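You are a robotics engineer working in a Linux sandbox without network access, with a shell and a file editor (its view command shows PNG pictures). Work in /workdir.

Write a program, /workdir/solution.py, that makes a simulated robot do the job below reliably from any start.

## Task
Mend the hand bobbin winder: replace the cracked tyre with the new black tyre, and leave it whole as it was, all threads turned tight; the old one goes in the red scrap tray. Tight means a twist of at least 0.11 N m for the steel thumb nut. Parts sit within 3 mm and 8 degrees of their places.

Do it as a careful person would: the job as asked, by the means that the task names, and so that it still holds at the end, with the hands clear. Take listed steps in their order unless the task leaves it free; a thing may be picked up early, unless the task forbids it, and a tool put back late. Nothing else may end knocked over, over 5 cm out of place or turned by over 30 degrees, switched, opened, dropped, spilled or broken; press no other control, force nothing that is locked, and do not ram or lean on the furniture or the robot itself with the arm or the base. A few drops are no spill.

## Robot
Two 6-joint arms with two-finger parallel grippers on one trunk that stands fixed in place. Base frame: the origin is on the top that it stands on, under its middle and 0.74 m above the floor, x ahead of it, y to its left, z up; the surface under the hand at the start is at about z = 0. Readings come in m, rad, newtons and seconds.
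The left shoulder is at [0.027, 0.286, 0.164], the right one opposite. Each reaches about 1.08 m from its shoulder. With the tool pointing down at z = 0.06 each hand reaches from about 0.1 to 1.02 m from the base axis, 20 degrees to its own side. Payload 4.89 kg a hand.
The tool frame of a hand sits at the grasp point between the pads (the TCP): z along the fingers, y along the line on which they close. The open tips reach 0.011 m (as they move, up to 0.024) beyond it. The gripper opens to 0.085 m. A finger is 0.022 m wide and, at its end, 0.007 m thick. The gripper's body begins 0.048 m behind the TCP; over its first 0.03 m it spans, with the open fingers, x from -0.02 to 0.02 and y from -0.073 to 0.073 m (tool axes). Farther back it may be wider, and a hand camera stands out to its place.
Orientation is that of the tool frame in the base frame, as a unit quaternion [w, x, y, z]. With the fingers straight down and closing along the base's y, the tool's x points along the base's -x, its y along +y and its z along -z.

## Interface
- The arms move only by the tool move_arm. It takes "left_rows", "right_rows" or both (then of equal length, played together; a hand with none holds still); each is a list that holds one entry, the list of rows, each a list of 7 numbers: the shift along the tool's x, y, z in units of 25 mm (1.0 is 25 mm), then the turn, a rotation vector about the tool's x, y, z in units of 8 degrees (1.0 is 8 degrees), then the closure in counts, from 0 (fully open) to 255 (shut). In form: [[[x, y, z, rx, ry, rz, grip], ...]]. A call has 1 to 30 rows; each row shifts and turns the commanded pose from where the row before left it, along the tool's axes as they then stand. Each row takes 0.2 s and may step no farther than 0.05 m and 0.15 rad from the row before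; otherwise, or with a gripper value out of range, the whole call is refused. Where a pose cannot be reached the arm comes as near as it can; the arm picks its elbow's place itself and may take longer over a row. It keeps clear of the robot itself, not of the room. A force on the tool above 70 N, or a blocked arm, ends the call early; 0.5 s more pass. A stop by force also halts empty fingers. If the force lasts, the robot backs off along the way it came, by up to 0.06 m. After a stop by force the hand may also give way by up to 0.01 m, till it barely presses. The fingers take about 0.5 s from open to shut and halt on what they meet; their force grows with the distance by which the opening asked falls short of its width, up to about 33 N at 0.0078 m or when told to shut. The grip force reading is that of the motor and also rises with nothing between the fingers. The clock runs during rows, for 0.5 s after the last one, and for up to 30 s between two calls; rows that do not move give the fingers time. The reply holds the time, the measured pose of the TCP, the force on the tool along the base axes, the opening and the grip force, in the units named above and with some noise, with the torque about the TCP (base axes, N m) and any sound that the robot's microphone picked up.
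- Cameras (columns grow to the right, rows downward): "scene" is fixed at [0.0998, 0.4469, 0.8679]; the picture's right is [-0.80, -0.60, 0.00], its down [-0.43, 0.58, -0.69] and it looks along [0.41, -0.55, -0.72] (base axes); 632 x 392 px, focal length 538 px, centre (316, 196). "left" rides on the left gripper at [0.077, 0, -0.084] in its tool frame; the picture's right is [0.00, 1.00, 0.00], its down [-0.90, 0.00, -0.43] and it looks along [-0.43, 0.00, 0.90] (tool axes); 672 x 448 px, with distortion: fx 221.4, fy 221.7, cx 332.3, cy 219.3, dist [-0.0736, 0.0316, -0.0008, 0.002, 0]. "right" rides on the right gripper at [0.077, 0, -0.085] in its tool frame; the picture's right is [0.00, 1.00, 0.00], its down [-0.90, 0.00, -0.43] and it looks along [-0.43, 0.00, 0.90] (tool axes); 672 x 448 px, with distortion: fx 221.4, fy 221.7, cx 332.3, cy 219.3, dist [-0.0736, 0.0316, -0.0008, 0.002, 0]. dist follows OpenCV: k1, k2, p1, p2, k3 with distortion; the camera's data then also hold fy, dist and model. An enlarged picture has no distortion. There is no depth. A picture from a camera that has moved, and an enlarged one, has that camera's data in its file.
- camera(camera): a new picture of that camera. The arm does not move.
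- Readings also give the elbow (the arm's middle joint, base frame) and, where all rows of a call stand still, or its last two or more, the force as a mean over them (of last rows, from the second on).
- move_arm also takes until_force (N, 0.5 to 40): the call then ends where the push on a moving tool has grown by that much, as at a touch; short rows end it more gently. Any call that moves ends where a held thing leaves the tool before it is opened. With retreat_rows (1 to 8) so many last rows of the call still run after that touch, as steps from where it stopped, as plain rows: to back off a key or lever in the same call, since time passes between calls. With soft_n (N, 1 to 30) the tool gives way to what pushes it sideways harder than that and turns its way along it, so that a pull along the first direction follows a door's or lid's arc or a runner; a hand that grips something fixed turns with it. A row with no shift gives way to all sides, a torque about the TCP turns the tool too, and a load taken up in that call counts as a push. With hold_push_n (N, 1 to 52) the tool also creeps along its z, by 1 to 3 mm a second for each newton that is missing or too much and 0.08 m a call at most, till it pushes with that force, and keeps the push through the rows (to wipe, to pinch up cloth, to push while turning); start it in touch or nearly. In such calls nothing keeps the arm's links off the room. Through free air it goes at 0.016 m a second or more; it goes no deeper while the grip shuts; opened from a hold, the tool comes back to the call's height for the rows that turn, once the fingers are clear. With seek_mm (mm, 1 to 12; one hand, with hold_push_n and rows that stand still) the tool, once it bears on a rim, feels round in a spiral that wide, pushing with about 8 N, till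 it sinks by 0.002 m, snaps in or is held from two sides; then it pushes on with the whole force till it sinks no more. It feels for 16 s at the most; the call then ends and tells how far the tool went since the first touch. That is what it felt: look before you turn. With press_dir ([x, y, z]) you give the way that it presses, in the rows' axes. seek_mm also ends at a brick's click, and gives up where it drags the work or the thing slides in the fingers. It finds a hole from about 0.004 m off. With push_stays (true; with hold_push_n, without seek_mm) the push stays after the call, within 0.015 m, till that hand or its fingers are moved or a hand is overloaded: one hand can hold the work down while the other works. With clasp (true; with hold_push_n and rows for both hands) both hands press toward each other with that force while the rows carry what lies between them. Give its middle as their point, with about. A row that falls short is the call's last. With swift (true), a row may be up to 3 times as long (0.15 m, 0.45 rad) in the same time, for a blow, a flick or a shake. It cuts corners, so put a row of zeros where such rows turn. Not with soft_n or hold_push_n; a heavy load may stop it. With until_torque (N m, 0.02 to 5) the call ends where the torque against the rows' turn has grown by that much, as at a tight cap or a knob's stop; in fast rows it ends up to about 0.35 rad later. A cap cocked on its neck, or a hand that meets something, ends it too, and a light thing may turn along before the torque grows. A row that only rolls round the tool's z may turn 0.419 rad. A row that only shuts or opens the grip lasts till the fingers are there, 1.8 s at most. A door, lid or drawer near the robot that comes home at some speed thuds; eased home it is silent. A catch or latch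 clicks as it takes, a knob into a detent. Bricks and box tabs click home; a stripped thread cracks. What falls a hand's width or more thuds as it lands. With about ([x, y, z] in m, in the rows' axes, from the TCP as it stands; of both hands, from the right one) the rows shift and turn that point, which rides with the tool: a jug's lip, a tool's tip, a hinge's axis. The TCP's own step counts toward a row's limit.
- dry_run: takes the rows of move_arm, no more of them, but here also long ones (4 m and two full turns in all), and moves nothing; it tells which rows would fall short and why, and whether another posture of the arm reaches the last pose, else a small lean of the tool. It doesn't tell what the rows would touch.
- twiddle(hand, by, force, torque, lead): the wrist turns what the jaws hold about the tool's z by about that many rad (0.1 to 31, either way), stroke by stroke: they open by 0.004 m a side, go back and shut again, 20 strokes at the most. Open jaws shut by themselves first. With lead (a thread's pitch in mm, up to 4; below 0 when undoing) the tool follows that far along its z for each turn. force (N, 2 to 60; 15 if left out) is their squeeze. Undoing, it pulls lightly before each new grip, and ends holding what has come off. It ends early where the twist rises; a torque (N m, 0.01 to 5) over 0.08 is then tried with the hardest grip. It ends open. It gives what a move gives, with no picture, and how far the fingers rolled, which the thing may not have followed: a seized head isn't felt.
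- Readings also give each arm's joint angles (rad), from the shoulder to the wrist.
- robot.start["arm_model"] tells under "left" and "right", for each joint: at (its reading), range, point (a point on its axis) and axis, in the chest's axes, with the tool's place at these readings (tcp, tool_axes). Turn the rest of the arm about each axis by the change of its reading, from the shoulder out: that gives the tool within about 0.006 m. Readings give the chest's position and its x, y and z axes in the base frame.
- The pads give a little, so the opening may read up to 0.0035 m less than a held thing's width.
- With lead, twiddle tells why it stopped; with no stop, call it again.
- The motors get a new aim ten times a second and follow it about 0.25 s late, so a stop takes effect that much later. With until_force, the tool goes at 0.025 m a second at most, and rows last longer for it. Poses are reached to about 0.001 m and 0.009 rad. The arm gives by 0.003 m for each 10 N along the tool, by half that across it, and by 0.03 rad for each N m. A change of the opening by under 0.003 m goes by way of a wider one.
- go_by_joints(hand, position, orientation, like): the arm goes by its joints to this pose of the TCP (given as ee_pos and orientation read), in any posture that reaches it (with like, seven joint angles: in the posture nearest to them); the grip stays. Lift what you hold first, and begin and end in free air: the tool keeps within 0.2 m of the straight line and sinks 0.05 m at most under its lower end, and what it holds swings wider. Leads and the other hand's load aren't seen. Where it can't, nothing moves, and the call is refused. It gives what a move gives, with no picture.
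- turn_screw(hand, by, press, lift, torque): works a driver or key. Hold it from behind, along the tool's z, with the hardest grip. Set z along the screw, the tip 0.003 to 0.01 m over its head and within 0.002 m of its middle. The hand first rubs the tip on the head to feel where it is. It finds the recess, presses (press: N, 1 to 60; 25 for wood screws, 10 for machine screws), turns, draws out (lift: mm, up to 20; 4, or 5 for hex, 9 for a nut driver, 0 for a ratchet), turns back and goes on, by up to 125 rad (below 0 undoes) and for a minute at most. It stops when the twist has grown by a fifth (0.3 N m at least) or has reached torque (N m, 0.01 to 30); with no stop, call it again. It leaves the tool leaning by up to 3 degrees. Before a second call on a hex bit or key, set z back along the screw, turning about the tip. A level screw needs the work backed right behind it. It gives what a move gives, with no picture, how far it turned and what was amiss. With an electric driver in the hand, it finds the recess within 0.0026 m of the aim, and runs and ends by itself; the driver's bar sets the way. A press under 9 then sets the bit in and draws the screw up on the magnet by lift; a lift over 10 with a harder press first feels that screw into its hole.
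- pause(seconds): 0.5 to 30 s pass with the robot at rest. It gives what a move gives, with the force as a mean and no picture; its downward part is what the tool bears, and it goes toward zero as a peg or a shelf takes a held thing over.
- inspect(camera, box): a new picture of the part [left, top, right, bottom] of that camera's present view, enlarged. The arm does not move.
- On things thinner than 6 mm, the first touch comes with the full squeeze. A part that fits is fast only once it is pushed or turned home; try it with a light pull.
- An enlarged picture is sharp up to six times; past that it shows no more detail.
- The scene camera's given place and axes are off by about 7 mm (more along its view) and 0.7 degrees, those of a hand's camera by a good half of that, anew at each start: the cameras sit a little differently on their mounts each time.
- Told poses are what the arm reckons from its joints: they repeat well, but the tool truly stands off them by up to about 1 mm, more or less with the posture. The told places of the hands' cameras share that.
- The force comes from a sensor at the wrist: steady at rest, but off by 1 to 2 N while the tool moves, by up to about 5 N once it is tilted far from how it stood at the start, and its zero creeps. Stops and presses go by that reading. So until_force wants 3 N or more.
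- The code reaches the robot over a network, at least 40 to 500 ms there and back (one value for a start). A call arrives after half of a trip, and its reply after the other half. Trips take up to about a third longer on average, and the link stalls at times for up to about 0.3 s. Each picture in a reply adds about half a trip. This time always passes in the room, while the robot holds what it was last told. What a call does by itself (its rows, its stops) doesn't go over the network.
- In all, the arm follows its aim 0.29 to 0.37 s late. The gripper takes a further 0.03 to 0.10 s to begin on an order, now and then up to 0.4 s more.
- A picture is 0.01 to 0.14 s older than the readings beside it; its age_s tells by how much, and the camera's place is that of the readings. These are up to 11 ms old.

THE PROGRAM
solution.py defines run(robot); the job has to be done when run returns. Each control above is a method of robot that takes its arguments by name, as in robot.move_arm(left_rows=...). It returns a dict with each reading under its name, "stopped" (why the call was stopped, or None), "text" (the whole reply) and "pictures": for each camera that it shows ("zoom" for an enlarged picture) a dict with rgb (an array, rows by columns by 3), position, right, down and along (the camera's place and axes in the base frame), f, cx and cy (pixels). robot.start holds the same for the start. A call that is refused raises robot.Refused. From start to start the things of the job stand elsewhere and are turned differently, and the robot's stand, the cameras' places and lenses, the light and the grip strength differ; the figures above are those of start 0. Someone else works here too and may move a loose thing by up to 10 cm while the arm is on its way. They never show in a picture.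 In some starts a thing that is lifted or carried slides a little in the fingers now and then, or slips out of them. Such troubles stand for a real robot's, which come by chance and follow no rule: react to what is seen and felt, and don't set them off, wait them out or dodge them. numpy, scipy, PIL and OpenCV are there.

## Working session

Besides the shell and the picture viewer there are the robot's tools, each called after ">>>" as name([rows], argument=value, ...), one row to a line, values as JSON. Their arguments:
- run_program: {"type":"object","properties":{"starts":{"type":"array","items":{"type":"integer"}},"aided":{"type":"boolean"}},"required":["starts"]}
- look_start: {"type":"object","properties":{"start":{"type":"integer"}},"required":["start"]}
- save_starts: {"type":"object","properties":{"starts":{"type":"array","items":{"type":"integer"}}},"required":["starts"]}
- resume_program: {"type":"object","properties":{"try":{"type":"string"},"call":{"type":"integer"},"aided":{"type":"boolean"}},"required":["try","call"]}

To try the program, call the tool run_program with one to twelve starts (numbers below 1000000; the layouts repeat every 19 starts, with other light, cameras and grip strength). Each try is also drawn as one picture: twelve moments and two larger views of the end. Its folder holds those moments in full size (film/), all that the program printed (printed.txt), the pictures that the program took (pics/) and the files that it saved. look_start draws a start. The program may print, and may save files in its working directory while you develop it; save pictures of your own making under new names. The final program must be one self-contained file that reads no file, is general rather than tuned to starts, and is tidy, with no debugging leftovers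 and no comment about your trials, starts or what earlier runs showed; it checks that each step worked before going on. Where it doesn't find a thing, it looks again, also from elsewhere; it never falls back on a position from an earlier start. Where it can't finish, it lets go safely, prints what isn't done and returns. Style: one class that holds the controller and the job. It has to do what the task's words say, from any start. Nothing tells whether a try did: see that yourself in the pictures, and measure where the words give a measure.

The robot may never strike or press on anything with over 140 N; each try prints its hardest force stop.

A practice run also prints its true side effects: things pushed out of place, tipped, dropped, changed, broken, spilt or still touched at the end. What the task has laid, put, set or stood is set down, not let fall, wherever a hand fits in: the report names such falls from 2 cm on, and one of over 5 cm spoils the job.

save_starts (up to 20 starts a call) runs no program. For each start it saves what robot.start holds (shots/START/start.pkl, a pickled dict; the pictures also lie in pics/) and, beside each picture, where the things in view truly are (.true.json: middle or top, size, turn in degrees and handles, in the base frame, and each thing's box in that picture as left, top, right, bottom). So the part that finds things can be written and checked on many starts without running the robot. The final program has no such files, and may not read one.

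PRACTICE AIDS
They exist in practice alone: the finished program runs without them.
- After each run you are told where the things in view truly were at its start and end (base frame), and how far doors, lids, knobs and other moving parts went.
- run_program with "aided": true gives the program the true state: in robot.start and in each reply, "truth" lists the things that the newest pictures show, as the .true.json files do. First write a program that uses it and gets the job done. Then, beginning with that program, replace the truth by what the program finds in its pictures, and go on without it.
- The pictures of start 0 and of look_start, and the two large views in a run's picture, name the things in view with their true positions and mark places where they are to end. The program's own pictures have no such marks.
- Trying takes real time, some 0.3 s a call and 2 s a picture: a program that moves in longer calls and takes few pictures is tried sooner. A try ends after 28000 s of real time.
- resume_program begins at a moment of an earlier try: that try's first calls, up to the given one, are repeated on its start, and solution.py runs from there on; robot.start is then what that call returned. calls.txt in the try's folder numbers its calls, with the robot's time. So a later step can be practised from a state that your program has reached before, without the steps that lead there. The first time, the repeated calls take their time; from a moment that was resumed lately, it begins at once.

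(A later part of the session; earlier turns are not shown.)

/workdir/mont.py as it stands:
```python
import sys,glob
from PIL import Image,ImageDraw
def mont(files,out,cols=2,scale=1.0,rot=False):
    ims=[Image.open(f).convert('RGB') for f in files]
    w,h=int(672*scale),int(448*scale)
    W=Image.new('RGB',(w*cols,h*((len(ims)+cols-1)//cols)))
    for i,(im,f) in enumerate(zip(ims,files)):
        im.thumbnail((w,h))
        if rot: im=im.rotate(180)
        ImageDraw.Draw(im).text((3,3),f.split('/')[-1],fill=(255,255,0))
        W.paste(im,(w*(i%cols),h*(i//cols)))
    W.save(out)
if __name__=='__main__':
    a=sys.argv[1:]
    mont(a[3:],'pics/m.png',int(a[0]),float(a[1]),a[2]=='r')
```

```bash
cd /workdir && grep -v "^  #" runs/016_start0/log.txt | cut -c1-170 | awk '!/colour|sighting /' | sed -n 1,140p
```

```text
13s winder [0.371, 0.024, 0.0] [0.3707, -0.0396, 0.0795] 0.504
43s mount [-1.2, 2.99, -3.12, 2.19, 8.67, 3.81] [0.3728, -0.0358, 0.0803] 0.033
48s sightings new tyre [[0.770 [0.353, -0.261, 0.02]] [0.350 [0.372, -0.036, 0.039]] [0.270 [0.373, 0.035, 0.053]] [0.260 [0.413, 0.077, 0.039]]]
52s bearing new tyre [0.353, -0.2614, 0.0198] [0.0, 0.0, 1.0] 1.479 0.000 0.000 0.000
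55s part new tyre [0.3556, -0.2634, 0.0198] 0.691
60s spindle [cracked tyre flange bobbin thumb nut] [0.3729, -0.039, 0.0803] 0.337 5.000
68s spindle [cracked tyre flange bobbin thumb nut] [0.373, -0.0359, 0.0803] 0.426 0.000
72s round thumb nut [0.32, 0.93, -0.0] 0.024 0.000
272s bearing thumb nut [0.373, -0.1459, 0.0238] [0.0, 0.0, 1.0] 1.613 0.000 0.000 0.000
280s set down thumb nut [0.0192, -0.1042, -0.731]
283s part thumb nut [0.3723, -0.1456, 0.0238] 0.584
288s spindle [cracked tyre flange bobbin] [0.3718, -0.0365, 0.0803] 0.478 0.000
294s round bobbin [-0.0823, 0.0102, 0.0845] 0.020 -0.001
297s bearing bobbin [0.3118, -0.1565, 0.0213] [0.0, 0.0, 1.0] 1.653 0.000 0.002 0.001
INJECT bobbin row 5/6
304s spindle [cracked tyre flange bobbin] [0.3718, -0.0365, 0.0803] 0.023 0.000
304s spindle [cracked tyre flange] [0.3718, -0.0366, 0.0803] 0.505 0.000
310s change [0.378, -0.036, 0.0368] 0.297
311s bearing bobbin [0.378, -0.036, 0.0368] [0.0, 0.0, 1.0] 2.352 -0.550 0.388 0.165
316s part bobbin [0.3826, -0.0484, 0.0403] 0.153
318s bearing bobbin [0.378, -0.036, 0.1008] [0.0, 0.0, 1.0] -0.266 0.000 0.007 0.004
323s bearing bobbin [0.378, -0.036, 0.1008] [0.0, 0.0, 1.0] 1.480 0.000 0.004 0.004
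327s bearing bobbin [0.378, -0.036, 0.1008] [0.0, 0.0, 1.0] 3.050 0.000 0.005 0.002
331s lie bobbin [0.3517, -0.011, 0.0323] [0.5616, 0.7812, 0.2724] 0.257
331s change [0.31, -0.154, 0.0178] 0.270
338s bearing bobbin [0.31, -0.154, 0.0178] [0.0, 0.0, 1.0] 1.488 0.000 0.000 0.000
341s part bobbin [0.3117, -0.1547, 0.0213] 0.646
349s round bobbin [0.3145, -0.0367, 0.6543] 0.020 -0.004
354s bearing bobbin [0.3118, -0.1566, 0.0213] [0.0, 0.0, 1.0] 1.653 0.000 0.004 0.004
360s set down bobbin [0.4192, -0.1182, -0.5173]
363s part bobbin [0.3118, -0.1565, 0.0213] 0.621
368s spindle [cracked tyre flange] [0.3717, -0.0361, 0.0803] 0.496 0.000
373s round flange [0.1277, 0.0302, 0.1845] 0.026 -0.001
377s bearing flange [0.4317, -0.1561, 0.0178] [0.0, 0.0, 1.0] 1.541 0.000 0.001 0.001
INJECT flange row 1/6
384s spindle [cracked tyre flange] [0.3716, -0.0516, 0.0803] 0.138 0.000
384s spindle [cracked tyre] [0.372, -0.0363, 0.0803] 0.416 0.000
389s change [0.384, -0.092, 0.0368] 0.289
391s bearing flange [0.384, -0.092, 0.0368] [0.0, 0.0, 1.0] 1.544 0.000 0.000 0.000
394s part flange [0.3866, -0.0912, 0.0368] 0.649
401s round flange [-0.25, -0.5295, -0.0004] 0.026 -0.000
406s bearing flange [0.432, -0.1563, 0.0178] [0.0, 0.0, 1.0] 1.540 0.000 0.000 0.000
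412s set down flange [-0.24, 0.03, 0.97]
414s part flange [0.4314, -0.1551, 0.0178] 0.627
419s spindle [cracked tyre] [0.3719, -0.0362, 0.0803] 0.414 0.000
426s round cracked tyre [-0.15, 0.12, 0.97] 0.032 0.003
434s bearing cracked tyre [0.394, 0.24, 0.0238] [0.0, 0.0, 1.0] 0.745 0.000 0.005 0.003
INJECT cracked tyre row 1/7
442s spindle [cracked tyre] [0.3722, -0.0456, 0.0803] 0.102 0.000
442s spindle [] [0.372, -0.0365, 0.0803] 0.397 0.000
448s change [0.372, -0.04, 0.0368] 0.298
449s bearing cracked tyre [0.372, -0.04, 0.0368] [0.0, 0.0, 1.0] 1.654 0.000 0.008 0.000
453s part cracked tyre [0.3858, -0.016, 0.0528] 0.131
455s bearing cracked tyre [0.372, -0.04, 0.1003] [0.0, 0.0, 1.0] -0.265 0.000 0.007 0.004
459s bearing cracked tyre [0.372, -0.04, 0.1003] [0.0, 0.0, 1.0] 1.480 0.000 0.004 0.004
463s bearing cracked tyre [0.372, -0.04, 0.1003] [0.0, 0.0, 1.0] 3.051 0.000 0.005 0.002
467s lie cracked tyre [0.3559, -0.0134, 0.0426] [0.26, 0.97, 0.04] 0.216
467s change [0.784, -0.604, 0.0088] 0.292
472s bearing cracked tyre [0.784, -0.604, 0.0088] [0.0, 0.0, 1.0] -0.080 -0.550 415.562 0.165
478s bearing cracked tyre [0.784, -0.604, 0.1003] [0.0, 0.0, 1.0] -3.047 0.800 239.814 0.331
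482s change [0.446, 0.224, 0.0178] 0.288
483s bearing cracked tyre [0.446, 0.224, 0.0178] [0.0, 0.0, 1.0] 1.549 0.000 0.069 0.000
490s part cracked tyre [0.4222, 0.2066, 0.0238] 0.159
491s bearing cracked tyre [0.446, 0.224, 0.1003] [0.0, 0.0, 1.0] -0.021 0.000 0.007 0.004
495s bearing cracked tyre [0.446, 0.224, 0.1003] [0.0, 0.0, 1.0] 1.724 0.000 0.004 0.004
499s bearing cracked tyre [0.446, 0.224, 0.1003] [0.0, 0.0, 1.0] 3.295 0.000 0.009 0.002
503s lie cracked tyre [0.4503, 0.2326, 0.0262] [1.0, -0.03, 0.04] 0.400
508s bearing cracked tyre [0.4503, 0.2326, 0.0312] [1.0, -0.03, 0.04] -0.018 0.550 0.315 0.295
521s round cracked tyre [-0.2674, 0.138, 0.1943] 0.032 -0.985
527s bearing cracked tyre [0.392, -0.2065, 0.0198] [0.0, 0.0, 1.0] 2.145 -0.550 0.436 0.435
537s set down cracked tyre [-0.22, -0.07, 3.27]
539s part cracked tyre [0.3911, -0.2058, 0.0198] 0.548
541s bearing cracked tyre [0.3911, -0.2058, 0.0198] [0.0, 0.0, 1.0] 1.624 0.000 0.000 0.000
545s part cracked tyre [0.3914, -0.2057, 0.0198] 0.525
553s round cracked tyre [0.3, -0.12, -1.02] 0.032 -0.002
563s bearing cracked tyre [0.394, 0.24, 0.0238] [0.0, 0.0, 1.0] 0.745 0.000 0.003 0.002
INJECT cracked tyre row 2/7
572s spindle [cracked tyre] [0.3729, -0.0455, 0.0803] 0.116 0.000
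572s spindle [] [0.3723, -0.0362, 0.0803] 0.392 0.000
577s change [0.566, -0.024, 0.0088] 0.300
578s bearing cracked tyre [0.566, -0.024, 0.0088] [0.0, 0.0, 1.0] 3.072 0.800 8.947 0.240
584s part cracked tyre [0.5718, -0.0244, 0.0108] 0.227
585s bearing cracked tyre [0.566, -0.024, 0.1003] [0.0, 0.0, 1.0] -0.419 0.000 0.026 0.004
592s bearing cracked tyre [0.566, -0.024, 0.1003] [0.0, 0.0, 1.0] 1.327 0.000 0.026 0.004
596s bearing cracked tyre [0.566, -0.024, 0.1003] [0.0, 0.0, 1.0] 2.897 0.000 0.033 0.002
600s lie cracked tyre [0.5403, -0.0134, 0.0134] [-0.99, -0.01, 0.1] 0.230
600s change [0.568, 0.006, 0.0088] 0.300
604s bearing cracked tyre [0.568, 0.006, 0.0088] [0.0, 0.0, 1.0] -0.029 -0.550 10.458 0.165
610s part cracked tyre [0.5838, 0.0076, 0.0108] 0.134
611s bearing cracked tyre [0.568, 0.006, 0.1003] [0.0, 0.0, 1.0] -0.378 0.000 0.026 0.004
614s bearing cracked tyre [0.568, 0.006, 0.1003] [0.0, 0.0, 1.0] 1.367 0.000 0.026 0.004
618s bearing cracked tyre [0.568, 0.006, 0.1003] [0.0, 0.0, 1.0] 2.938 0.000 0.033 0.002
621s lie cracked tyre [0.5456, -0.0215, 0.0173] [0.96, -0.01, 0.29] 0.229
621s change [0.572, -0.138, 0.0088] 0.300
626s bearing cracked tyre [0.572, -0.138, 0.0088] [0.0, 0.0, 1.0] 2.890 0.800 12.911 0.240
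629s part cracked tyre [0.5498, -0.1578, 0.0108] 0.076
630s bearing cracked tyre [0.572, -0.138, 0.1003] [0.0, 0.0, 1.0] -0.600 0.000 0.028 0.004
637s bearing cracked tyre [0.572, -0.138, 0.1003] [0.0, 0.0, 1.0] 1.145 0.000 0.029 0.004
641s bearing cracked tyre [0.572, -0.138, 0.1003] [0.0, 0.0, 1.0] 2.716 0.000 0.033 0.002
644s lie cracked tyre [0.5703, -0.1122, 0.0109] [-0.07, -1.0, 0.03] 0.239
644s change [0.572, -0.106, 0.0088] 0.300
649s bearing cracked tyre [0.572, -0.106, 0.0088] [0.0, 0.0, 1.0] 2.943 0.800 12.852 0.240
652s part cracked tyre [0.5503, -0.1346, 0.0108] 0.106
653s bearing cracked tyre [0.572, -0.106, 0.1003] [0.0, 0.0, 1.0] -0.547 0.000 0.028 0.004
659s bearing cracked tyre [0.572, -0.106, 0.1003] [0.0, 0.0, 1.0] 1.198 0.000 0.029 0.004
663s bearing cracked tyre [0.572, -0.106, 0.1003] [0.0, 0.0, 1.0] 2.769 0.000 0.034 0.002
667s lie cracked tyre [0.5769, -0.1037, 0.0252] [-0.4901, 0.8293, 0.2685] 0.254
667s change [0.592, -0.082, 0.0088] 0.300
672s bearing cracked tyre [0.592, -0.082, 0.0088] [0.0, 0.0, 1.0] 2.970 0.800 28.792 0.240
675s part cracked tyre [0.5976, -0.0711, 0.0108] 0.076
676s bearing cracked tyre [0.592, -0.082, 0.1003] [0.0, 0.0, 1.0] -0.172 0.000 0.044 0.014
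682s change [0.594, -0.012, 0.0088] 0.300
683s bearing cracked tyre [0.594, -0.012, 0.0088] [0.0, 0.0, 1.0] 3.070 0.800 30.436 0.240
690s bearing cracked tyre [0.594, -0.012, 0.1003] [0.0, 0.0, 1.0] -0.072 0.000 0.045 0.014
697s bearing cracked tyre [0.594, -0.012, 0.1003] [0.0, 0.0, 1.0] 0.103 0.000 0.089 0.057
699s bearing cracked tyre [0.594, -0.012, 0.1003] [0.0, 0.0, 1.0] 2.895 0.270 0.120 0.083
705s lie cracked tyre [0.593, -0.0062, 0.0214] [-0.97, 0.0, 0.24] 0.210
710s bearing cracked tyre [0.3723, -0.0362, 0.0603] [0.0, 0.0, 1.0] 1.486 0.000 0.000 0.000
713s part cracked tyre [0.3734, -0.0317, 0.0388] 0.200
715s bearing cracked tyre [0.3723, -0.0362, 0.1003] [0.0, 0.0, 1.0] -0.259 0.000 0.007 0.004
718s bearing cracked tyre [0.3723, -0.0362, 0.1003] [0.0, 0.0, 1.0] 1.486 0.000 0.004 0.004
722s bearing cracked tyre [0.3723, -0.0362, 0.1003] [0.0, 0.0, 1.0] 3.057 0.000 0.005 0.002
726s lie cracked tyre [0.3514, -0.0093, 0.0322] [0.4734, 0.8596, 0.1925] 0.225
736s sightings cracked tyre [[0.760 [0.353, -0.261, 0.02]] [0.550 [0.4, 0.233, 0.024]] [0.320 [0.426, -0.151, 0.02]] [0.320 [0.431, -0.157, 0.02]]]
740s bearing cracked tyre [0.3997, 0.2325, 0.0238] [0.0, 0.0, 1.0] 0.384 0.000 0.002 0.000
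744s part cracked tyre [0.3976, 0.2339, 0.0238] 0.523
751s round cracked tyre [0.1319, 0.2014, -0.2131] 0.032 0.001
758s bearing cracked tyre [0.394, 0.24, 0.0238] [0.0, 0.0, 1.0] 0.745 0.000 0.003 0.001
764s set down cracked tyre [0.08, 0.38, -1.02]
767s part cracked tyre [0.3934, 0.241, 0.0238] 0.520
769s bearing new tyre [0.3556, -0.2634, 0.0198] [0.0, 0.0, 1.0] 1.646 0.000 0.001 0.000
775s part new tyre [0.3556, -0.2635, 0.0198] 0.658
783s round new tyre [-0.2324, 0.6534, -0.4012] 0.032 0.000
791s in hand new tyre [0.63, -0.0, 14.6] [0.4949, 0.8572, 0.0024] 0.000 [0.4582, 0.4031, 0.4391, 0.3343, 0.279, 0.2711, 0.2536]
791s spindle [] [0.3717, -0.0362, 0.0803] 0.491 0.000
800s pushed new tyre [0.29, -0.29, 8.7]
808s threaded new tyre [-0.31, -1.49, -0.2]
812s spindle [new tyre] [0.3716, -0.037, 0.0803] 0.333 0.000
814s bearing flange [0.4314, -0.1551, 0.0178] [0.0, 0.0, 1.0] 1.543 0.000 0.000 0.000
816s part flange [0.4315, -0.1548, 0.0178] 0.667
```

```bash
cd /workdir && grep -n -E "camera|STOP" runs/016_start0/log.txt | cut -c1-200 | grep -v "touch" | head -30; ls runs/016_start0/pics | grep right.png | head -20; grep -v "^  #" runs/016_start0/log.txt | cut -c1-150 | awk '!/colour|sighting /' | sed -n 141,200p
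```

```text
6:  #6 camera black tyre[0.356, -0.264, 0.014]/0 brass flange[0.373, -0.036, 0.05]/0 teal bobbin[0.373, -0.036, 0.059]/0 nut[0.373, -0.036, 0.073]/0 cracked tyre[0.373, -0.037, 0.04]/0 base[0.373, 0.0
57:  #44 twiddle t=269.9 n= p=[0.3726, -0.0373, 0.1041] j7=-2.709 F=[0.3, -0.9, 0.0] Tz=-0.02 gap=0.0239 STOP it has come off its thread and is still held rolled -12.566
95:  #72 camera black tyre[0.356, -0.264, 0.014]/0 brass flange[0.372, -0.037, 0.05]/0 teal bobbin[0.312, -0.155, 0.015]/0 nut[0.373, -0.146, 0.016]/0 cracked tyre[0.372, -0.037, 0.04]/0 base[0.372, -
166:  #121 camera black tyre[0.356, -0.264, 0.014]/0 brass flange[0.387, -0.091, 0.031]/0 teal bobbin[0.312, -0.157, 0.015]/0 nut[0.373, -0.146, 0.016]/0 cracked tyre[0.372, -0.037, 0.04]/0 base[0.372
205:  #149 camera black tyre[0.356, -0.264, 0.014]/0 brass flange[0.432, -0.156, 0.013]/0 teal bobbin[0.312, -0.157, 0.015]/0 nut[0.373, -0.146, 0.016]/0 cracked tyre[0.446, 0.231, 0.095]/0 tray[0.393
217:  #157 camera black tyre[0.356, -0.264, 0.014]/0 brass flange[0.432, -0.156, 0.013]/0 teal bobbin[0.312, -0.157, 0.015]/0 nut[0.373, -0.146, 0.016]/0 cracked tyre[0.45, 0.232, 0.025]/90 base[0.372
243:  #174 move_arm t=477.4 n=25 p=[0.6564, -0.4206, 0.1148] j7=-1.218 F=[1.3, -1.6, -0.6] Tz=0.12 gap=0.0452 STOP stopped in row 19 (right hand): the arm was blocked (forearm on something outside); t
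247:  #177 move_arm t=482.2 n=30 p=[0.6985, -0.4863, 0.1168] j7=0.363 F=[-0.8, -0.9, 0.4] Tz=0.02 gap=0.0452 STOP stopped in row 14 (right hand): the arm was blocked (forearm on something outside); th
307:  #220 camera black tyre[0.356, -0.264, 0.014]/0 brass flange[0.432, -0.156, 0.013]/0 teal bobbin[0.312, -0.157, 0.015]/0 nut[0.373, -0.146, 0.016]/0 cracked tyre[0.447, 0.232, 0.096]/0 tray[0.393
319:  #228 camera black tyre[0.356, -0.264, 0.014]/0 brass flange[0.432, -0.156, 0.013]/0 teal bobbin[0.312, -0.157, 0.015]/0 nut[0.373, -0.146, 0.016]/0 cracked tyre[0.397, 0.233, 0.018]/180 base[0.3
475:  #335 camera black tyre[0.356, -0.264, 0.014]/0 brass flange[0.432, -0.156, 0.013]/0 teal bobbin[0.312, -0.157, 0.015]/0 nut[0.373, -0.146, 0.016]/0 cracked tyre[0.447, 0.231, 0.095]/180 tray[0.3
509:  #358 move_arm t=806.7 n=5 p=[0.3721, -0.0369, 0.0597] j7=-0.953 F=[1.2, -0.1, -0.2] Tz=0.0 gap=0.0311 STOP stopped in row 5 (right hand): it sank and bears again, or is held from two sides; the 
543:  #381 camera black tyre[0.372, -0.038, 0.04]/0 brass flange[0.431, -0.155, 0.013]/0 teal bobbin[0.312, -0.157, 0.015]/0 nut[0.373, -0.146, 0.016]/0 cracked tyre[0.394, 0.241, 0.018]/180 base[0.37
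651:  #453 move_arm t=958.8 n=14 p=[0.6005, 0.2281, 0.1217] j7=-2.637 F=[0.0, -13.4, 1.6] Tz=0.28 gap=0.0448 STOP stopped in row 14 (right hand): the force on the tool passed its limit at 71 N (the re
659:  #459 move_arm t=974.6 n=14 p=[0.5766, 0.235, 0.1142] j7=0.557 F=[1.1, -1.5, -0.3] Tz=0.09 gap=0.0389 STOP stopped in row 4 (right hand): the held thing left the tool; the commanded pose is now t
706:  #494 camera black tyre[0.372, -0.038, 0.04]/0 brass flange[0.431, -0.155, 0.013]/0 teal bobbin[0.312, -0.157, 0.015]/0 nut[0.373, -0.146, 0.016]/0 cracked tyre[0.394, 0.241, 0.018]/180 base[0.37
1637:  #1382 camera black tyre[0.372, -0.038, 0.04]/0 brass flange[0.431, -0.155, 0.013]/0 teal bobbin[0.312, -0.157, 0.015]/0 nut[0.373, -0.146, 0.016]/0 cracked tyre[0.394, 0.241, 0.018]/180 base[0.
2148:  #1874 camera black tyre[0.372, -0.038, 0.04]/0 brass flange[0.431, -0.155, 0.013]/0 teal bobbin[0.312, -0.157, 0.015]/0 nut[0.373, -0.146, 0.016]/0 cracked tyre[0.394, 0.241, 0.018]/180 base[0.
2942:  #2630 camera black tyre[0.372, -0.038, 0.04]/0 brass flange[0.431, -0.155, 0.013]/0 teal bobbin[0.312, -0.157, 0.015]/0 nut[0.373, -0.146, 0.016]/0 cracked tyre[0.394, 0.241, 0.018]/180 base[0.
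000_right.png
008_right.png
088_right.png
141_right.png
1425_right.png
171_right.png
180_right.png
1919_right.png
247_right.png
255_right.png
2677_right.png
367_right.png
415_right.png
532_right.png
824s round flange [0.4872, -0.3554, -0.5149] 0.026 0.001
INJECT flange row 0/6
835s spindle [new tyre flange] [0.3677, -0.039, 0.0803] 0.096 0.000
835s spindle [new tyre] [0.3717, -0.0368, 0.0803] 0.329 0.000
837s spindle [new tyre flange] [0.3672, -0.0391, 0.0803] 0.064 0.000
837s spindle [new tyre] [0.372, -0.0366, 0.0803] 0.321 0.000
842s change [0.57, -0.138, 0.0088] 0.300
843s bearing flange [0.57, -0.138, 0.0088] [0.0, 0.0, 1.0] -0.076 -0.550 10.784 0.165
847s part flange [0.5643, -0.1551, 0.0088] 0.041
849s bearing flange [0.57, -0.138, 0.0983] [0.0, 0.0, 1.0] -0.600 0.000 0.028 0.004
851s bearing flange [0.57, -0.138, 0.0983] [0.0, 0.0, 1.0] 1.146 0.000 0.028 0.004
855s bearing flange [0.57, -0.138, 0.0983] [0.0, 0.0, 1.0] 2.717 0.000 0.033 0.002
859s lie flange [0.5375, -0.1387, 0.0175] [-1.0, 0.01, 0.03] 0.216
859s change [0.57, -0.106, 0.0088] 0.300
865s bearing flange [0.57, -0.106, 0.0088] [0.0, 0.0, 1.0] -0.023 -0.550 10.688 0.165
870s part flange [0.5644, -0.1197, 0.0088] 0.048
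872s bearing flange [0.57, -0.106, 0.0983] [0.0, 0.0, 1.0] -0.546 0.000 0.027 0.004
874s bearing flange [0.57, -0.106, 0.0983] [0.0, 0.0, 1.0] 1.199 0.000 0.027 0.004
878s bearing flange [0.57, -0.106, 0.0983] [0.0, 0.0, 1.0] 2.770 0.000 0.033 0.002
882s lie flange [0.5374, -0.0781, 0.0125] [-1.0, 0.01, 0.03] 0.217
882s change [0.572, -0.076, 0.0088] 0.300
888s bearing flange [0.572, -0.076, 0.0088] [0.0, 0.0, 1.0] 2.991 0.800 11.980 0.240
891s part flange [0.547, -0.1031, 0.0088] 0.098
892s bearing flange [0.572, -0.076, 0.0983] [0.0, 0.0, 1.0] -0.500 0.000 0.028 0.004
898s bearing flange [0.572, -0.076, 0.0983] [0.0, 0.0, 1.0] 1.245 0.000 0.028 0.004
902s bearing flange [0.572, -0.076, 0.0983] [0.0, 0.0, 1.0] 2.816 0.000 0.034 0.002
906s lie flange [0.5711, -0.0586, 0.004] [-0.07, -1.0, 0.03] 0.197
906s change [0.596, -0.122, 0.0088] 0.300
912s bearing flange [0.596, -0.122, 0.0088] [0.0, 0.0, 1.0] 2.905 0.800 31.277 0.240
915s part flange [0.6137, -0.1483, 0.0088] 0.053
917s bearing flange [0.596, -0.122, 0.0983] [0.0, 0.0, 1.0] -0.062 0.000 0.058 0.023
922s bearing flange [0.596, -0.122, 0.0983] [0.0, 0.0, 1.0] 0.113 0.000 0.084 0.049
924s bearing flange [0.596, -0.122, 0.0983] [0.0, 0.0, 1.0] 2.905 0.270 0.130 0.092
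930s lie flange [0.6201, -0.1444, 0.0145] [0.8818, 0.1882, 0.4325] 0.068
930s change [0.598, -0.092, 0.0088] 0.300
936s bearing flange [0.598, -0.092, 0.0088] [0.0, 0.0, 1.0] 2.951 0.800 33.251 0.240
938s part flange [0.6169, -0.075, 0.0088] 0.053
940s bearing flange [0.598, -0.092, 0.0983] [0.0, 0.0, 1.0] -0.016 0.000 0.061 0.023
946s bearing flange [0.598, -0.092, 0.0983] [0.0, 0.0, 1.0] -0.016 0.000 0.096 0.057
947s bearing flange [0.598, -0.092, 0.0983] [0.0, 0.0, 1.0] 2.951 0.270 0.144 0.092
953s change [0.604, 0.27, 0.0088] 0.300
954s bearing flange [0.604, 0.27, 0.0088] [0.0, 0.0, 1.0] 3.368 0.800 39.119 0.240
961s bearing flange [0.604, 0.27, 0.0983] [0.0, 0.0, 1.0] 0.052 -0.550 0.231 0.170
973s bearing flange [0.372, -0.0366, 0.0603] [0.0, 0.0, 1.0] 1.486 0.000 0.000 0.000
976s bearing flange [0.372, -0.0366, 0.0983] [0.0, 0.0, 1.0] -0.260 0.000 0.007 0.004
979s bearing flange [0.372, -0.0366, 0.0983] [0.0, 0.0, 1.0] 1.486 0.000 0.004 0.004
984s bearing flange [0.372, -0.0366, 0.0983] [0.0, 0.0, 1.0] 3.057 0.000 0.005 0.002
987s lie flange [0.3585, -0.0137, 0.0393] [0.23, 0.97, 0.08] 0.291
995s bearing flange [0.3585, -0.0137, 0.0433] [0.23, 0.97, 0.08] 1.366 0.000 0.875 0.451
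1004s round flange [0.56, 0.52, 8.35] 0.026 -1.498
1008s bearing flange [0.3585, -0.0137, 0.0433] [0.0, 0.0, 1.0] 2.414 0.270 0.184 0.082
1012s part flange [0.3749, -0.0369, 0.0368] 0.281
1014s bearing flange [0.3585, -0.0137, 0.0983] [0.0, 0.0, 1.0] -0.204 0.000 0.007 0.004
1019s bearing flange [0.3585, -0.0137, 0.0983] [0.0, 0.0, 1.0] 1.541 0.000 0.004 0.004
1023s bearing flange [0.3585, -0.0137, 0.0983] [0.0, 0.0, 1.0] 3.112 0.000 0.005 0.002
1027s lie flange [0.3666, -0.0153, 0.0429] [-0.13, -0.99, 0.02] 0.246
1040s change [0.352, 0.582, 0.0088] 0.300
1049s change [0.358, 0.612, 0.0088] 0.300
1065s change [0.382, 0.632, 0.0088] 0.300
1081s change [0.422, 0.44, 0.0088] 0.300
```

```bash
cd /workdir && for s in 1 2 9; do echo == $s; grep -n -E "STOP" runs/016_start$s/log.txt | grep -v -E "touch|twiddle|sank" | cut -c1-190 | head -14; done; python3 mont.py 2 1.0 n runs/016_start0/pics/008_right.png runs/016_start0/pics/180_right.png runs/016_start0/pics/255_right.png start0/pics/000_scene.png
```

```text
== 1
219:  #156 move_arm t=435.4 n=24 p=[0.6203, 0.1713, 0.2012] j7=-1.431 F=[-3.9, -4.0, 4.8] Tz=0.02 gap=0.0366 STOP stopped in row 19 (right hand): the force on the tool passed its limit at 78
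223:  #159 move_arm t=438.9 n=7 p=[0.6249, 0.1868, 0.203] j7=-1.58 F=[-3.1, -3.2, 2.8] Tz=0.08 gap=0.0437 STOP stopped in row 3 (right hand): the force on the tool passed its limit at 84 N (
290:  #205 move_arm t=520.7 n=26 p=[0.5498, 0.0418, 0.1325] j7=-1.14 F=[-4.4, 1.7, 3.7] Tz=0.07 gap=0.0462 STOP stopped in row 13 (right hand): the force on the tool passed its limit at 71 N
295:  #208 move_arm t=523.9 n=15 p=[0.5626, 0.0067, 0.1467] j7=-0.911 F=[-10.6, -6.9, 13.1] Tz=-0.17 gap=0.0396 STOP stopped in row 5 (right hand): the force on the tool passed its limit at 
299:  #211 move_arm t=527.7 n=13 p=[0.5683, -0.0098, 0.1535] j7=-1.169 F=[-2.2, -0.9, 5.1] Tz=-0.03 gap=0.0444 STOP stopped in row 4 (right hand): the force on the tool passed its limit at 1
313:  #220 move_arm t=544.7 n=26 p=[0.55, 0.2115, 0.1153] j7=0.148 F=[-6.0, -3.4, 3.4] Tz=-0.1 gap=0.0407 STOP stopped in row 7 (right hand): the held thing left the tool; the commanded pose
614:  #433 move_arm t=828.6 n=24 p=[0.5445, -0.0613, 0.1314] j7=-0.639 F=[-2.0, 0.2, 2.4] Tz=-0.04 gap=0.0455 STOP stopped in row 15 (right hand): the force on the tool passed its limit at 7
763:  #537 move_arm t=1012.9 n=24 p=[0.5465, 0.064, 0.1164] j7=-2.403 F=[-4.2, -0.8, 5.0] Tz=-0.02 gap=0.0466 STOP stopped in row 3 (right hand): the held thing left the tool; the commanded 
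775:  #545 move_arm t=1025.2 n=25 p=[0.5457, 0.2683, 0.1135] j7=-2.007 F=[-2.5, -2.2, 3.9] Tz=0.14 gap=0.0459 STOP stopped in row 3 (right hand): the held thing left the tool; the commanded 
789:  #555 move_arm t=1040.4 n=14 p=[0.5375, 0.2734, 0.1133] j7=-2.119 F=[-0.5, -0.5, 5.4] Tz=0.05 gap=0.0459 STOP stopped in row 3 (right hand): the held thing left the tool; the commanded 
== 2
272:  #195 move_arm t=526.8 n=4 p=[0.6591, -0.3977, 0.1148] j7=0.058 F=[-1.8, 0.8, -0.1] Tz=-0.01 gap=0.0452 STOP stopped in row 3 (right hand): the arm was blocked; the commanded pose is no
298:  #212 move_arm t=556.5 n=14 p=[0.5594, 0.1926, 0.1337] j7=-2.393 F=[-7.7, 1.1, 2.9] Tz=-0.07 gap=0.0456 STOP stopped in row 12 (right hand): the force on the tool passed its limit at 74
302:  #215 move_arm t=559.5 n=5 p=[0.5627, 0.2026, 0.1377] j7=-2.354 F=[-8.0, 1.3, 3.6] Tz=-0.05 gap=0.046 STOP stopped in row 3 (right hand): the force on the tool passed its limit at 95 N 
== 9
282:  #234 move_arm t=469.9 n=18 p=[0.509, 0.1222, 0.1332] j7=-2.342 F=[-3.7, -0.7, 2.9] Tz=-0.05 gap=0.04 STOP stopped in row 13 (right hand): the force on the tool passed its limit at 131 
286:  #237 move_arm t=473.7 n=8 p=[0.5167, 0.134, 0.1404] j7=-2.327 F=[-3.8, -0.7, 3.1] Tz=-0.01 gap=0.0455 STOP stopped in row 3 (right hand): the force on the tool passed its limit at 79 N
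291:  #240 move_arm t=477.4 n=9 p=[0.5196, 0.1417, 0.1456] j7=-2.293 F=[-3.7, -1.0, 4.5] Tz=-0.05 gap=0.0409 STOP stopped in row 3 (right hand): the force on the tool passed its limit at 97 
295:  #243 move_arm t=481.2 n=9 p=[0.5255, 0.1489, 0.1515] j7=-2.271 F=[-3.0, 0.0, 3.6] Tz=-0.01 gap=0.0455 STOP stopped in row 3 (right hand): the force on the tool passed its limit at 112 
348:  #280 move_arm t=556.1 n=23 p=[0.5818, -0.0891, 0.2297] j7=-1.23 F=[1.3, 0.0, 2.4] Tz=-0.11 gap=0.042 STOP stopped in row 16 (right hand): the force on the tool passed its limit at 105 
352:  #283 move_arm t=560.3 n=9 p=[0.5863, -0.0896, 0.2314] j7=-1.333 F=[-5.5, -2.1, 2.5] Tz=-0.05 gap=0.0389 STOP stopped in row 3 (right hand): the force on the tool passed its limit at 83
357:  #286 move_arm t=564.6 n=12 p=[0.591, -0.0677, 0.2347] j7=-1.447 F=[-1.6, 0.9, 5.4] Tz=0.0 gap=0.042 STOP stopped in row 3 (right hand): the force on the tool passed its limit at 93 N (
361:  #289 move_arm t=569.1 n=12 p=[0.5964, -0.0505, 0.2376] j7=-1.536 F=[-4.1, 0.1, 2.7] Tz=0.02 gap=0.0409 STOP stopped in row 3 (right hand): the force on the tool passed its limit at 82 
366:  #292 move_arm t=573.4 n=9 p=[0.6004, -0.049, 0.2401] j7=-1.616 F=[-3.0, -1.4, 4.7] Tz=-0.06 gap=0.0432 STOP stopped in row 3 (right hand): the force on the tool passed its limit at 82 
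370:  #295 move_arm t=578.1 n=9 p=[0.6047, -0.0487, 0.2425] j7=-1.738 F=[-2.5, -1.9, 1.7] Tz=0.12 gap=0.0467 STOP stopped in row 3 (right hand): the force on the tool passed its limit at 102
375:  #298 move_arm t=583.2 n=20 p=[0.602, -0.0542, 0.2463] j7=-1.573 F=[-3.5, -0.9, 1.7] Tz=0.0 gap=0.0481 STOP stopped in row 4 (right hand): the force on the tool passed its limit at 92 N
379:  #301 move_arm t=587.2 n=18 p=[0.5984, -0.0593, 0.2476] j7=-1.466 F=[-8.6, -5.7, 3.5] Tz=-0.09 gap=0.0496 STOP stopped in row 4 (right hand): the force on the tool passed its limit at 7
1021:  #836 move_arm t=1211.5 n=20 p=[0.5056, 0.1352, 0.1339] j7=-1.508 F=[-4.7, -3.1, 4.9] Tz=0.05 gap=0.0461 STOP stopped in row 5 (right hand): the force on the tool passed its limit at 9
1025:  #839 move_arm t=1215.0 n=17 p=[0.5109, 0.0979, 0.1446] j7=-1.349 F=[-7.9, -7.1, 10.2] Tz=-0.17 gap=0.04 STOP stopped in row 4 (right hand): the force on the tool passed its limit at 1
```

View /workdir/pics/m.png

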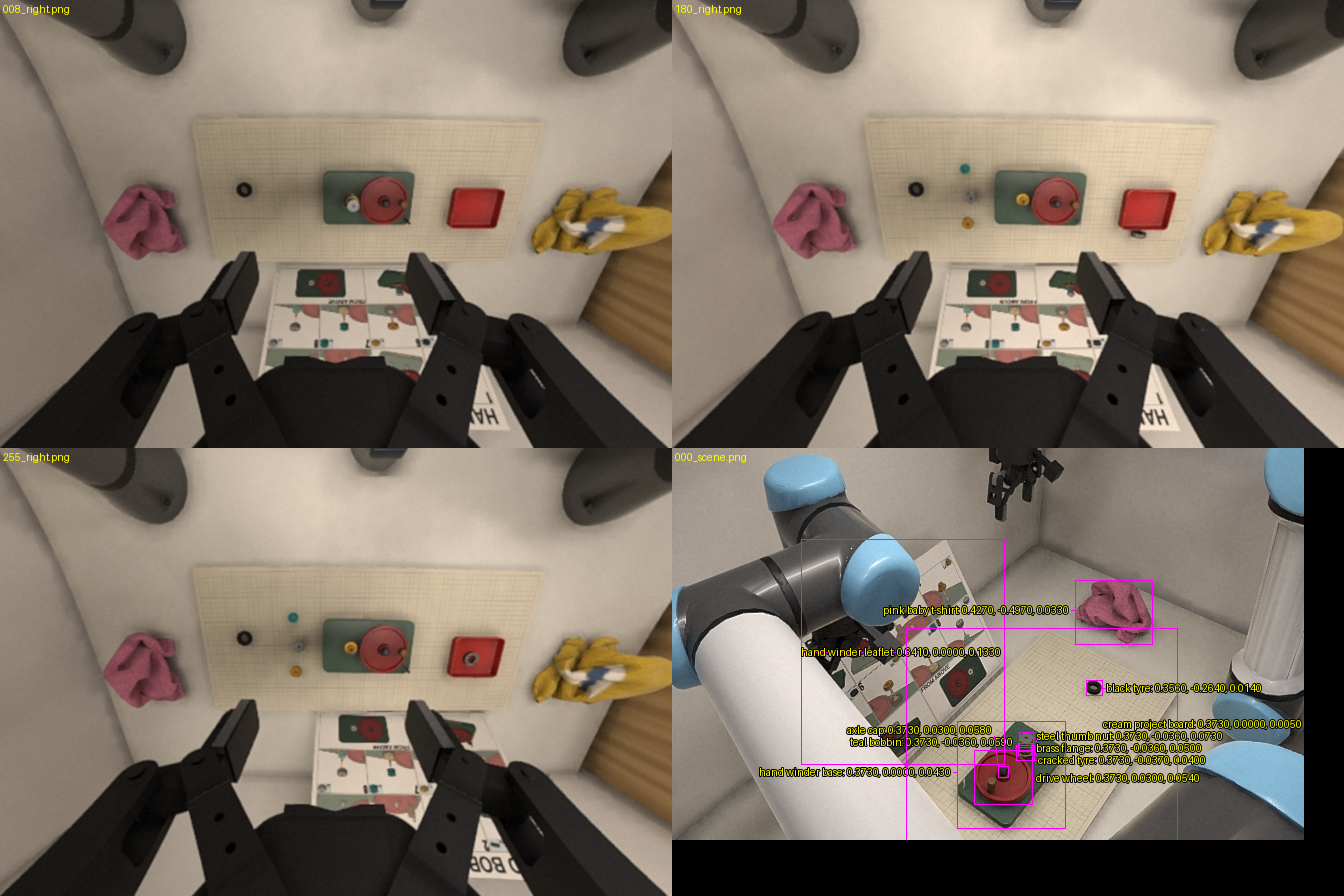

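```bash
cd /workdir && f(){ grep -v "^  #" runs/016_start$1/log.txt | awk '!/colour|sighting |bearing/' | cut -c1-130; }; echo == 17; f 17 | sed -n 1,75p; grep -E "camera" runs/016_start17/log.txt | grep -o "^  #[0-9]*\|teal bobbin[^ ]* [^ ]* [^ ]*" | paste -sd' ' | cut -c1-600
```

```text
== 17
14s winder [0.3222, -0.0726, 0.0] [0.3208, -0.1393, 0.0795] 0.480
46s mount [1.36, -1.86, 6.66, -7.06, -0.66, 0.01] [0.3224, -0.1363, 0.0804] 0.159
51s sightings new tyre [[0.780 [0.28, -0.372, 0.02]] [0.750 [0.28, -0.373, 0.02]] [0.370 [0.322, -0.138, 0.039]] [0.310 [0.324, -0
61s part new tyre [0.2827, -0.3709, 0.0199] 0.674
65s spindle [cracked tyre flange bobbin thumb nut] [0.3221, -0.1397, 0.0804] 0.401 5.000
74s spindle [cracked tyre flange bobbin thumb nut] [0.3223, -0.1367, 0.0804] 0.222 -0.100
79s round thumb nut [-0.0898, 0.6854, -0.4305] 0.024 -0.003
278s set down thumb nut [0.61, 0.57, -1.45]
281s part thumb nut [0.322, -0.2458, 0.0239] 0.486
285s spindle [cracked tyre flange bobbin] [0.3214, -0.1372, 0.0804] 0.403 0.000
291s round bobbin [-0.8508, -0.1581, -0.3154] 0.020 0.001
INJECT bobbin row 3/6
302s spindle [cracked tyre flange bobbin] [0.3212, -0.137, 0.0804] 0.051 0.000
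302s spindle [cracked tyre flange] [0.3211, -0.1372, 0.0804] 0.404 0.000
308s change [0.324, -0.142, 0.0369] 0.294
313s part bobbin [0.3196, -0.1408, 0.0404] 0.171
328s lie bobbin [0.3021, -0.1219, 0.0403] [0.37, 0.93, 0.06] 0.296
342s round bobbin [0.62, -0.12, 4.63] 0.011 -0.001
351s part bobbin [0.3179, -0.1378, 0.0404] 0.167
366s lie bobbin [0.2816, -0.1084, 0.0373] [0.8173, 0.5318, 0.222] 0.336
382s round bobbin [0.17, -0.1, 16.65] 0.020 -0.538
387s part bobbin [0.3054, -0.1264, 0.0404] 0.108
402s lie bobbin [0.2715, -0.1076, 0.022] [0.8572, 0.4254, 0.2902] 0.000
414s change [0.324, -0.146, 0.0369] 0.296
420s part bobbin [0.3162, -0.1483, 0.0404] 0.171
435s lie bobbin [0.2989, -0.1293, 0.0395] [0.32, 0.95, 0.05] 0.313
449s round bobbin [-0.21, -0.12, 7.55] 0.011 0.006
458s part bobbin [0.3239, -0.156, 0.0404] 0.160
473s lie bobbin [0.2812, -0.1183, 0.0369] [0.8392, 0.4951, 0.2248] 0.328
491s round bobbin [0.08, -0.09, 15.92] 0.020 -0.542
496s part bobbin [0.3064, -0.1381, 0.0404] 0.097
510s lie bobbin [0.2799, -0.1168, 0.0367] [0.8724, 0.4321, 0.2287] 0.291
527s round bobbin [0.58, -0.11, 16.75] 0.020 -0.541
532s part bobbin [0.3066, -0.1381, 0.0404] 0.114
546s lie bobbin [0.2804, -0.1176, 0.0364] [0.875, 0.435, 0.2127] 0.282
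564s round bobbin [-0.47, -0.37, 17.51] 0.020 -0.544
569s part bobbin [0.3067, -0.1378, 0.0404] 0.101
583s lie bobbin [0.2804, -0.1176, 0.0369] [0.875, 0.435, 0.2127] 0.260
594s change [0.324, -0.134, 0.0369] 0.300
600s part bobbin [0.3249, -0.1601, 0.0404] 0.148
614s lie bobbin [0.3496, -0.1334, 0.0416] [-0.5305, 0.7897, 0.3082] 0.231
614s change [0.31, -0.016, 0.0369] 0.299
624s part bobbin [0.31, -0.016, 0.0369] 0.000
639s lie bobbin [0.329, -0.0269, 0.048] [-0.03, 0.93, 0.37] 0.241
639s change [0.34, -0.018, 0.0369] 0.298
650s part bobbin [0.3595, -0.0334, 0.0404] 0.126
664s lie bobbin [0.3154, -0.0299, 0.0538] [-0.06, 0.92, 0.38] 0.227
664s change [0.28, -0.014, 0.0369] 0.293
674s part bobbin [0.3093, -0.0331, 0.0544] 0.114
688s lie bobbin [0.3031, -0.0307, 0.0313] [0.06, -0.99, 0.08] 0.263
688s change [0.362, -0.206, 0.0179] 0.293
698s part bobbin [0.3702, -0.1999, 0.0214] 0.101
713s lie bobbin [0.3761, -0.1754, 0.0224] [0.91, 0.04, 0.41] 0.238
713s change [0.368, -0.056, 0.0509] 0.293
722s part bobbin [0.3468, -0.0358, 0.0544] 0.111
737s lie bobbin [0.3648, -0.082, 0.0556] [0.99, 0.04, 0.11] 0.218
746s part bobbin [0.3255, -0.1604, 0.0404] 0.160
761s lie bobbin [0.3033, -0.1341, 0.0395] [-0.29, -0.96, 0.03] 0.266
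772s sightings bobbin [[0.680 [0.283, -0.296, 0.021]] [0.440 [0.321, -0.249, 0.021]] [0.430 [0.321, -0.249, 0.021]] [0.430 [0.32, 
781s part bobbin [0.2845, -0.2958, 0.0214] 0.672
789s round bobbin [-0.1, -0.07, 1.1] 0.020 0.000
INJECT bobbin row 1/3
801s spindle [cracked tyre flange bobbin] [0.3057, -0.1352, 0.0804] 0.075 0.000
801s spindle [cracked tyre flange] [0.3085, -0.1296, 0.0804] 0.085 0.000
803s spindle [cracked tyre flange bobbin] [0.3259, -0.1517, 0.0804] 0.077 0.000
803s spindle [cracked tyre flange] [0.3288, -0.1518, 0.0804] 0.120 0.000
808s winder [0.319, -0.092, 0.0] [0.322, -0.1568, 0.0804] 0.491
813s spindle [cracked tyre flange bobbin] [0.3214, -0.1557, 0.0804] 0.043 0.000
813s spindle [cracked tyre flange] [0.3212, -0.1557, 0.0804] 0.419 0.000
818s change [0.324, -0.136, 0.0509] 0.300
823s part bobbin [0.3248, -0.1456, 0.0404] 0.153
837s lie bobbin [0.3, -0.133, 0.0352] [-0.36, -0.93, 0.01] 0.251
837s change [0.336, -0.02, 0.0179] 0.298
848s part bobbin [0.3572, -0.0259, 0.0404] 0.094
862s lie bobbin [0.3552, -0.0489, 0.0472] [0.7, 0.6742, 0.2355] 0.224
  #6 teal bobbin[0.323, -0.136, 0.059]/0   #80 teal bobbin[0.285, -0.294, 0.015]/180   #140 teal bobbin[0.285, -0.295, 0.015]/180   #240 teal bobbin[0.285, -0.296, 0.015]/180   #363 teal bobbin[0.27, -0.273, 0.015]/180   #369 teal bobbin[0.27, -0.273, 0.015]/180   #511 teal bobbin[0.27, -0.273, 0.015]/180   #656 teal bobbin[0.27, -0.273, 0.015]/180   #766 teal bobbin[0.27, -0.273, 0.015]/180   #909 teal bobbin[0.27, -0.273, 0.015]/180   #1050 teal bobbin[0.27, -0.273, 0.015]/180
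```

```bash
cd /workdir && f(){ grep -v "^  #" runs/016_start$1/log.txt | awk '!/colour|sighting |bearing/' | cut -c1-130; }; echo == 1; f 1 | awk '/INJECT new/{p=1} p' | grep -v -E "\[0\.[5-7]" | head -50; echo == all lies; for s in 0 1 2 3 9 17; do f $s | grep " lie " | awk -v s=$s '$NF>0.27{print s, $0}'; done | cut -c1-120 | head -70
```

```text
== 1
INJECT new tyre row 4/10
1434s spindle [new tyre] [0.3206, 0.0037, 0.0804] 0.107 0.000
1434s spindle [] [0.3213, 0.0128, 0.0804] 0.365 0.000
1435s spindle [new tyre] [0.3207, 0.0041, 0.0804] 0.090 0.000
1435s spindle [] [0.3212, 0.0133, 0.0804] 0.356 0.000
1448s part new tyre [0.497, -0.1137, 0.0109] 0.065
1464s lie new tyre [0.4921, -0.1079, 0.0268] [-0.91, -0.01, 0.41] 0.164
1474s part new tyre [0.4989, -0.0593, 0.0109] 0.052
1490s lie new tyre [0.4924, -0.0693, 0.0272] [-0.9, 0.01, 0.43] 0.169
1499s part new tyre [0.4971, -0.0516, 0.0109] 0.060
1515s lie new tyre [0.4925, -0.0417, 0.0277] [-0.91, -0.03, 0.41] 0.174
1584s part new tyre [0.3199, 0.0069, 0.0389] 0.148
== all lies
0 503s lie cracked tyre [0.4503, 0.2326, 0.0262] [1.0, -0.03, 0.04] 0.400
0 987s lie flange [0.3585, -0.0137, 0.0393] [0.23, 0.97, 0.08] 0.291
0 1109s lie flange [0.4058, 0.4744, 0.0056] [0.5056, 0.7304, 0.4592] 0.322
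0 1148s lie flange [0.4094, 0.4733, 0.0052] [0.42, 0.8249, 0.3782] 0.308
0 1190s lie flange [0.402, 0.4909, 0.0166] [-0.0844, 0.8178, 0.5692] 0.314
0 1220s lie flange [0.4308, 0.516, 0.0303] [-0.5541, 0.7737, 0.3071] 0.341
0 1258s lie flange [0.4036, 0.4984, 0.0212] [-0.024, 0.8407, 0.5409] 0.298
0 1394s lie flange [0.3991, 0.4701, 0.0094] [0.5353, 0.7099, 0.4577] 0.283
0 1436s lie flange [0.3711, 0.5016, 0.0123] [0.2384, 0.8337, 0.498] 0.277
0 1572s lie flange [0.4924, 0.4763, 0.0132] [0.8233, 0.2379, 0.5154] 0.413
0 1623s lie flange [0.5214, 0.4517, 0.0196] [0.0757, 0.8179, 0.5704] 0.312
0 1751s lie flange [0.4163, 0.4728, 0.0033] [0.3045, 0.8629, 0.4033] 0.305
1 394s lie flange [0.3068, -0.0168, 0.0319] [-0.01, 0.02, 1.0] 0.464
1 586s lie flange [0.6405, -0.0511, 0.0425] [-0.23, -0.97, 0.12] 0.314
1 612s lie flange [0.6333, -0.0251, 0.0746] [0.33, 0.92, 0.2] 0.281
1 637s lie flange [0.6401, 0.0051, 0.0811] [0.3565, 0.8954, 0.2667] 0.315
1 658s lie flange [0.6713, 0.0379, 0.0748] [0.96, -0.01, 0.28] 0.388
1 683s lie flange [0.6779, 0.0026, 0.0466] [0.18, -0.96, 0.21] 0.456
1 709s lie flange [0.6944, 0.0218, 0.0517] [0.99, 0.03, 0.13] 0.493
1 1096s lie cracked tyre [0.3494, 0.125, 0.0588] [-0.31, -0.14, 0.94] 0.412
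1 1148s lie cracked tyre [0.3204, -0.1558, 0.015] [0.02, -0.06, 1.0] 0.421
1 1538s lie new tyre [0.5242, 0.2887, 0.0315] [-0.9, -0.01, 0.43] 0.274
2 423s lie new tyre [0.3071, 0.0481, 0.0411] [-0.4125, -0.4326, 0.8017] 0.503
2 634s lie new tyre [0.3036, 0.0235, 0.0323] [0.13, -0.24, 0.96] 0.320
3 390s lie cracked tyre [0.4165, 0.1363, 0.0186] [0.01, -0.02, 1.0] 0.472
3 431s lie cracked tyre [0.4155, 0.1375, 0.0183] [0.0, -0.03, 1.0] 0.461
9 411s lie flange [0.2488, -0.0153, 0.0363] [0.5369, 0.8123, 0.2278] 0.278
9 630s lie cracked tyre [0.474, 0.1772, 0.0086] [0.8592, -0.0058, 0.5117] 0.357
9 956s lie cracked tyre [0.2989, 0.0507, 0.0512] [-0.1, -0.15, 0.98] 0.436
9 1856s lie new tyre [0.2806, -0.1279, 0.0223] [0.1402, 0.5414, 0.829] 0.564
9 2176s lie bobbin [0.1779, -0.2617, 0.0151] [0.99, -0.03, 0.1] 0.294
9 2220s lie bobbin [0.1658, -0.2928, 0.0171] [0.98, -0.0, 0.2] 0.341
9 2419s lie bobbin [0.2962, -0.0722, 0.0331] [0.02, -0.03, 1.0] 0.504
9 2882s lie thumb nut [0.2762, -0.0734, 0.0361] [0.0, -0.03, 1.0] 0.450
17 328s lie bobbin [0.3021, -0.1219, 0.0403] [0.37, 0.93, 0.06] 0.296
17 366s lie bobbin [0.2816, -0.1084, 0.0373] [0.8173, 0.5318, 0.222] 0.336
17 435s lie bobbin [0.2989, -0.1293, 0.0395] [0.32, 0.95, 0.05] 0.313
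17 473s lie bobbin [0.2812, -0.1183, 0.0369] [0.8392, 0.4951, 0.2248] 0.328
17 510s lie bobbin [0.2799, -0.1168, 0.0367] [0.8724, 0.4321, 0.2287] 0.291
17 546s lie bobbin [0.2804, -0.1176, 0.0364] [0.875, 0.435, 0.2127] 0.282
17 987s lie bobbin [0.2988, -0.1314, 0.0385] [0.39, 0.92, 0.09] 0.282
17 1025s lie bobbin [0.2813, -0.1181, 0.0368] [0.8392, 0.4951, 0.2248] 0.325
17 1067s lie bobbin [0.2799, -0.1168, 0.0367] [0.8724, 0.4321, 0.2287] 0.276
17 1259s lie bobbin [0.2992, -0.1317, 0.0387] [0.39, 0.92, 0.08] 0.290
17 1296s lie bobbin [0.2793, -0.1194, 0.0313] [0.8434, 0.4999, 0.1971] 0.330
17 1336s lie bobbin [0.2678, -0.1152, 0.0177] [0.8911, 0.3403, 0.3001] 0.271
17 1503s lie bobbin [0.3304, -0.0369, 0.0443] [-0.26, -0.97, 0.02] 0.300
17 1748s lie bobbin [0.2942, -0.1323, 0.0337] [0.42, 0.9, 0.08] 0.292
17 1783s lie bobbin [0.2787, -0.1198, 0.0369] [0.8392, 0.4951, 0.2248] 0.318
17 1823s lie bobbin [0.2773, -0.1191, 0.0361] [0.8724, 0.4321, 0.2287] 0.277
17 2020s lie bobbin [0.2931, -0.1313, 0.0337] [0.4877, 0.867, 0.1019] 0.286
17 2057s lie bobbin [0.2788, -0.1203, 0.0368] [0.8392, 0.4951, 0.2248] 0.316
17 2092s lie bobbin [0.2778, -0.1193, 0.0361] [0.8804, 0.4154, 0.2286] 0.280
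17 2286s lie bobbin [0.298, -0.1339, 0.0388] [0.37, 0.92, 0.09] 0.286
```

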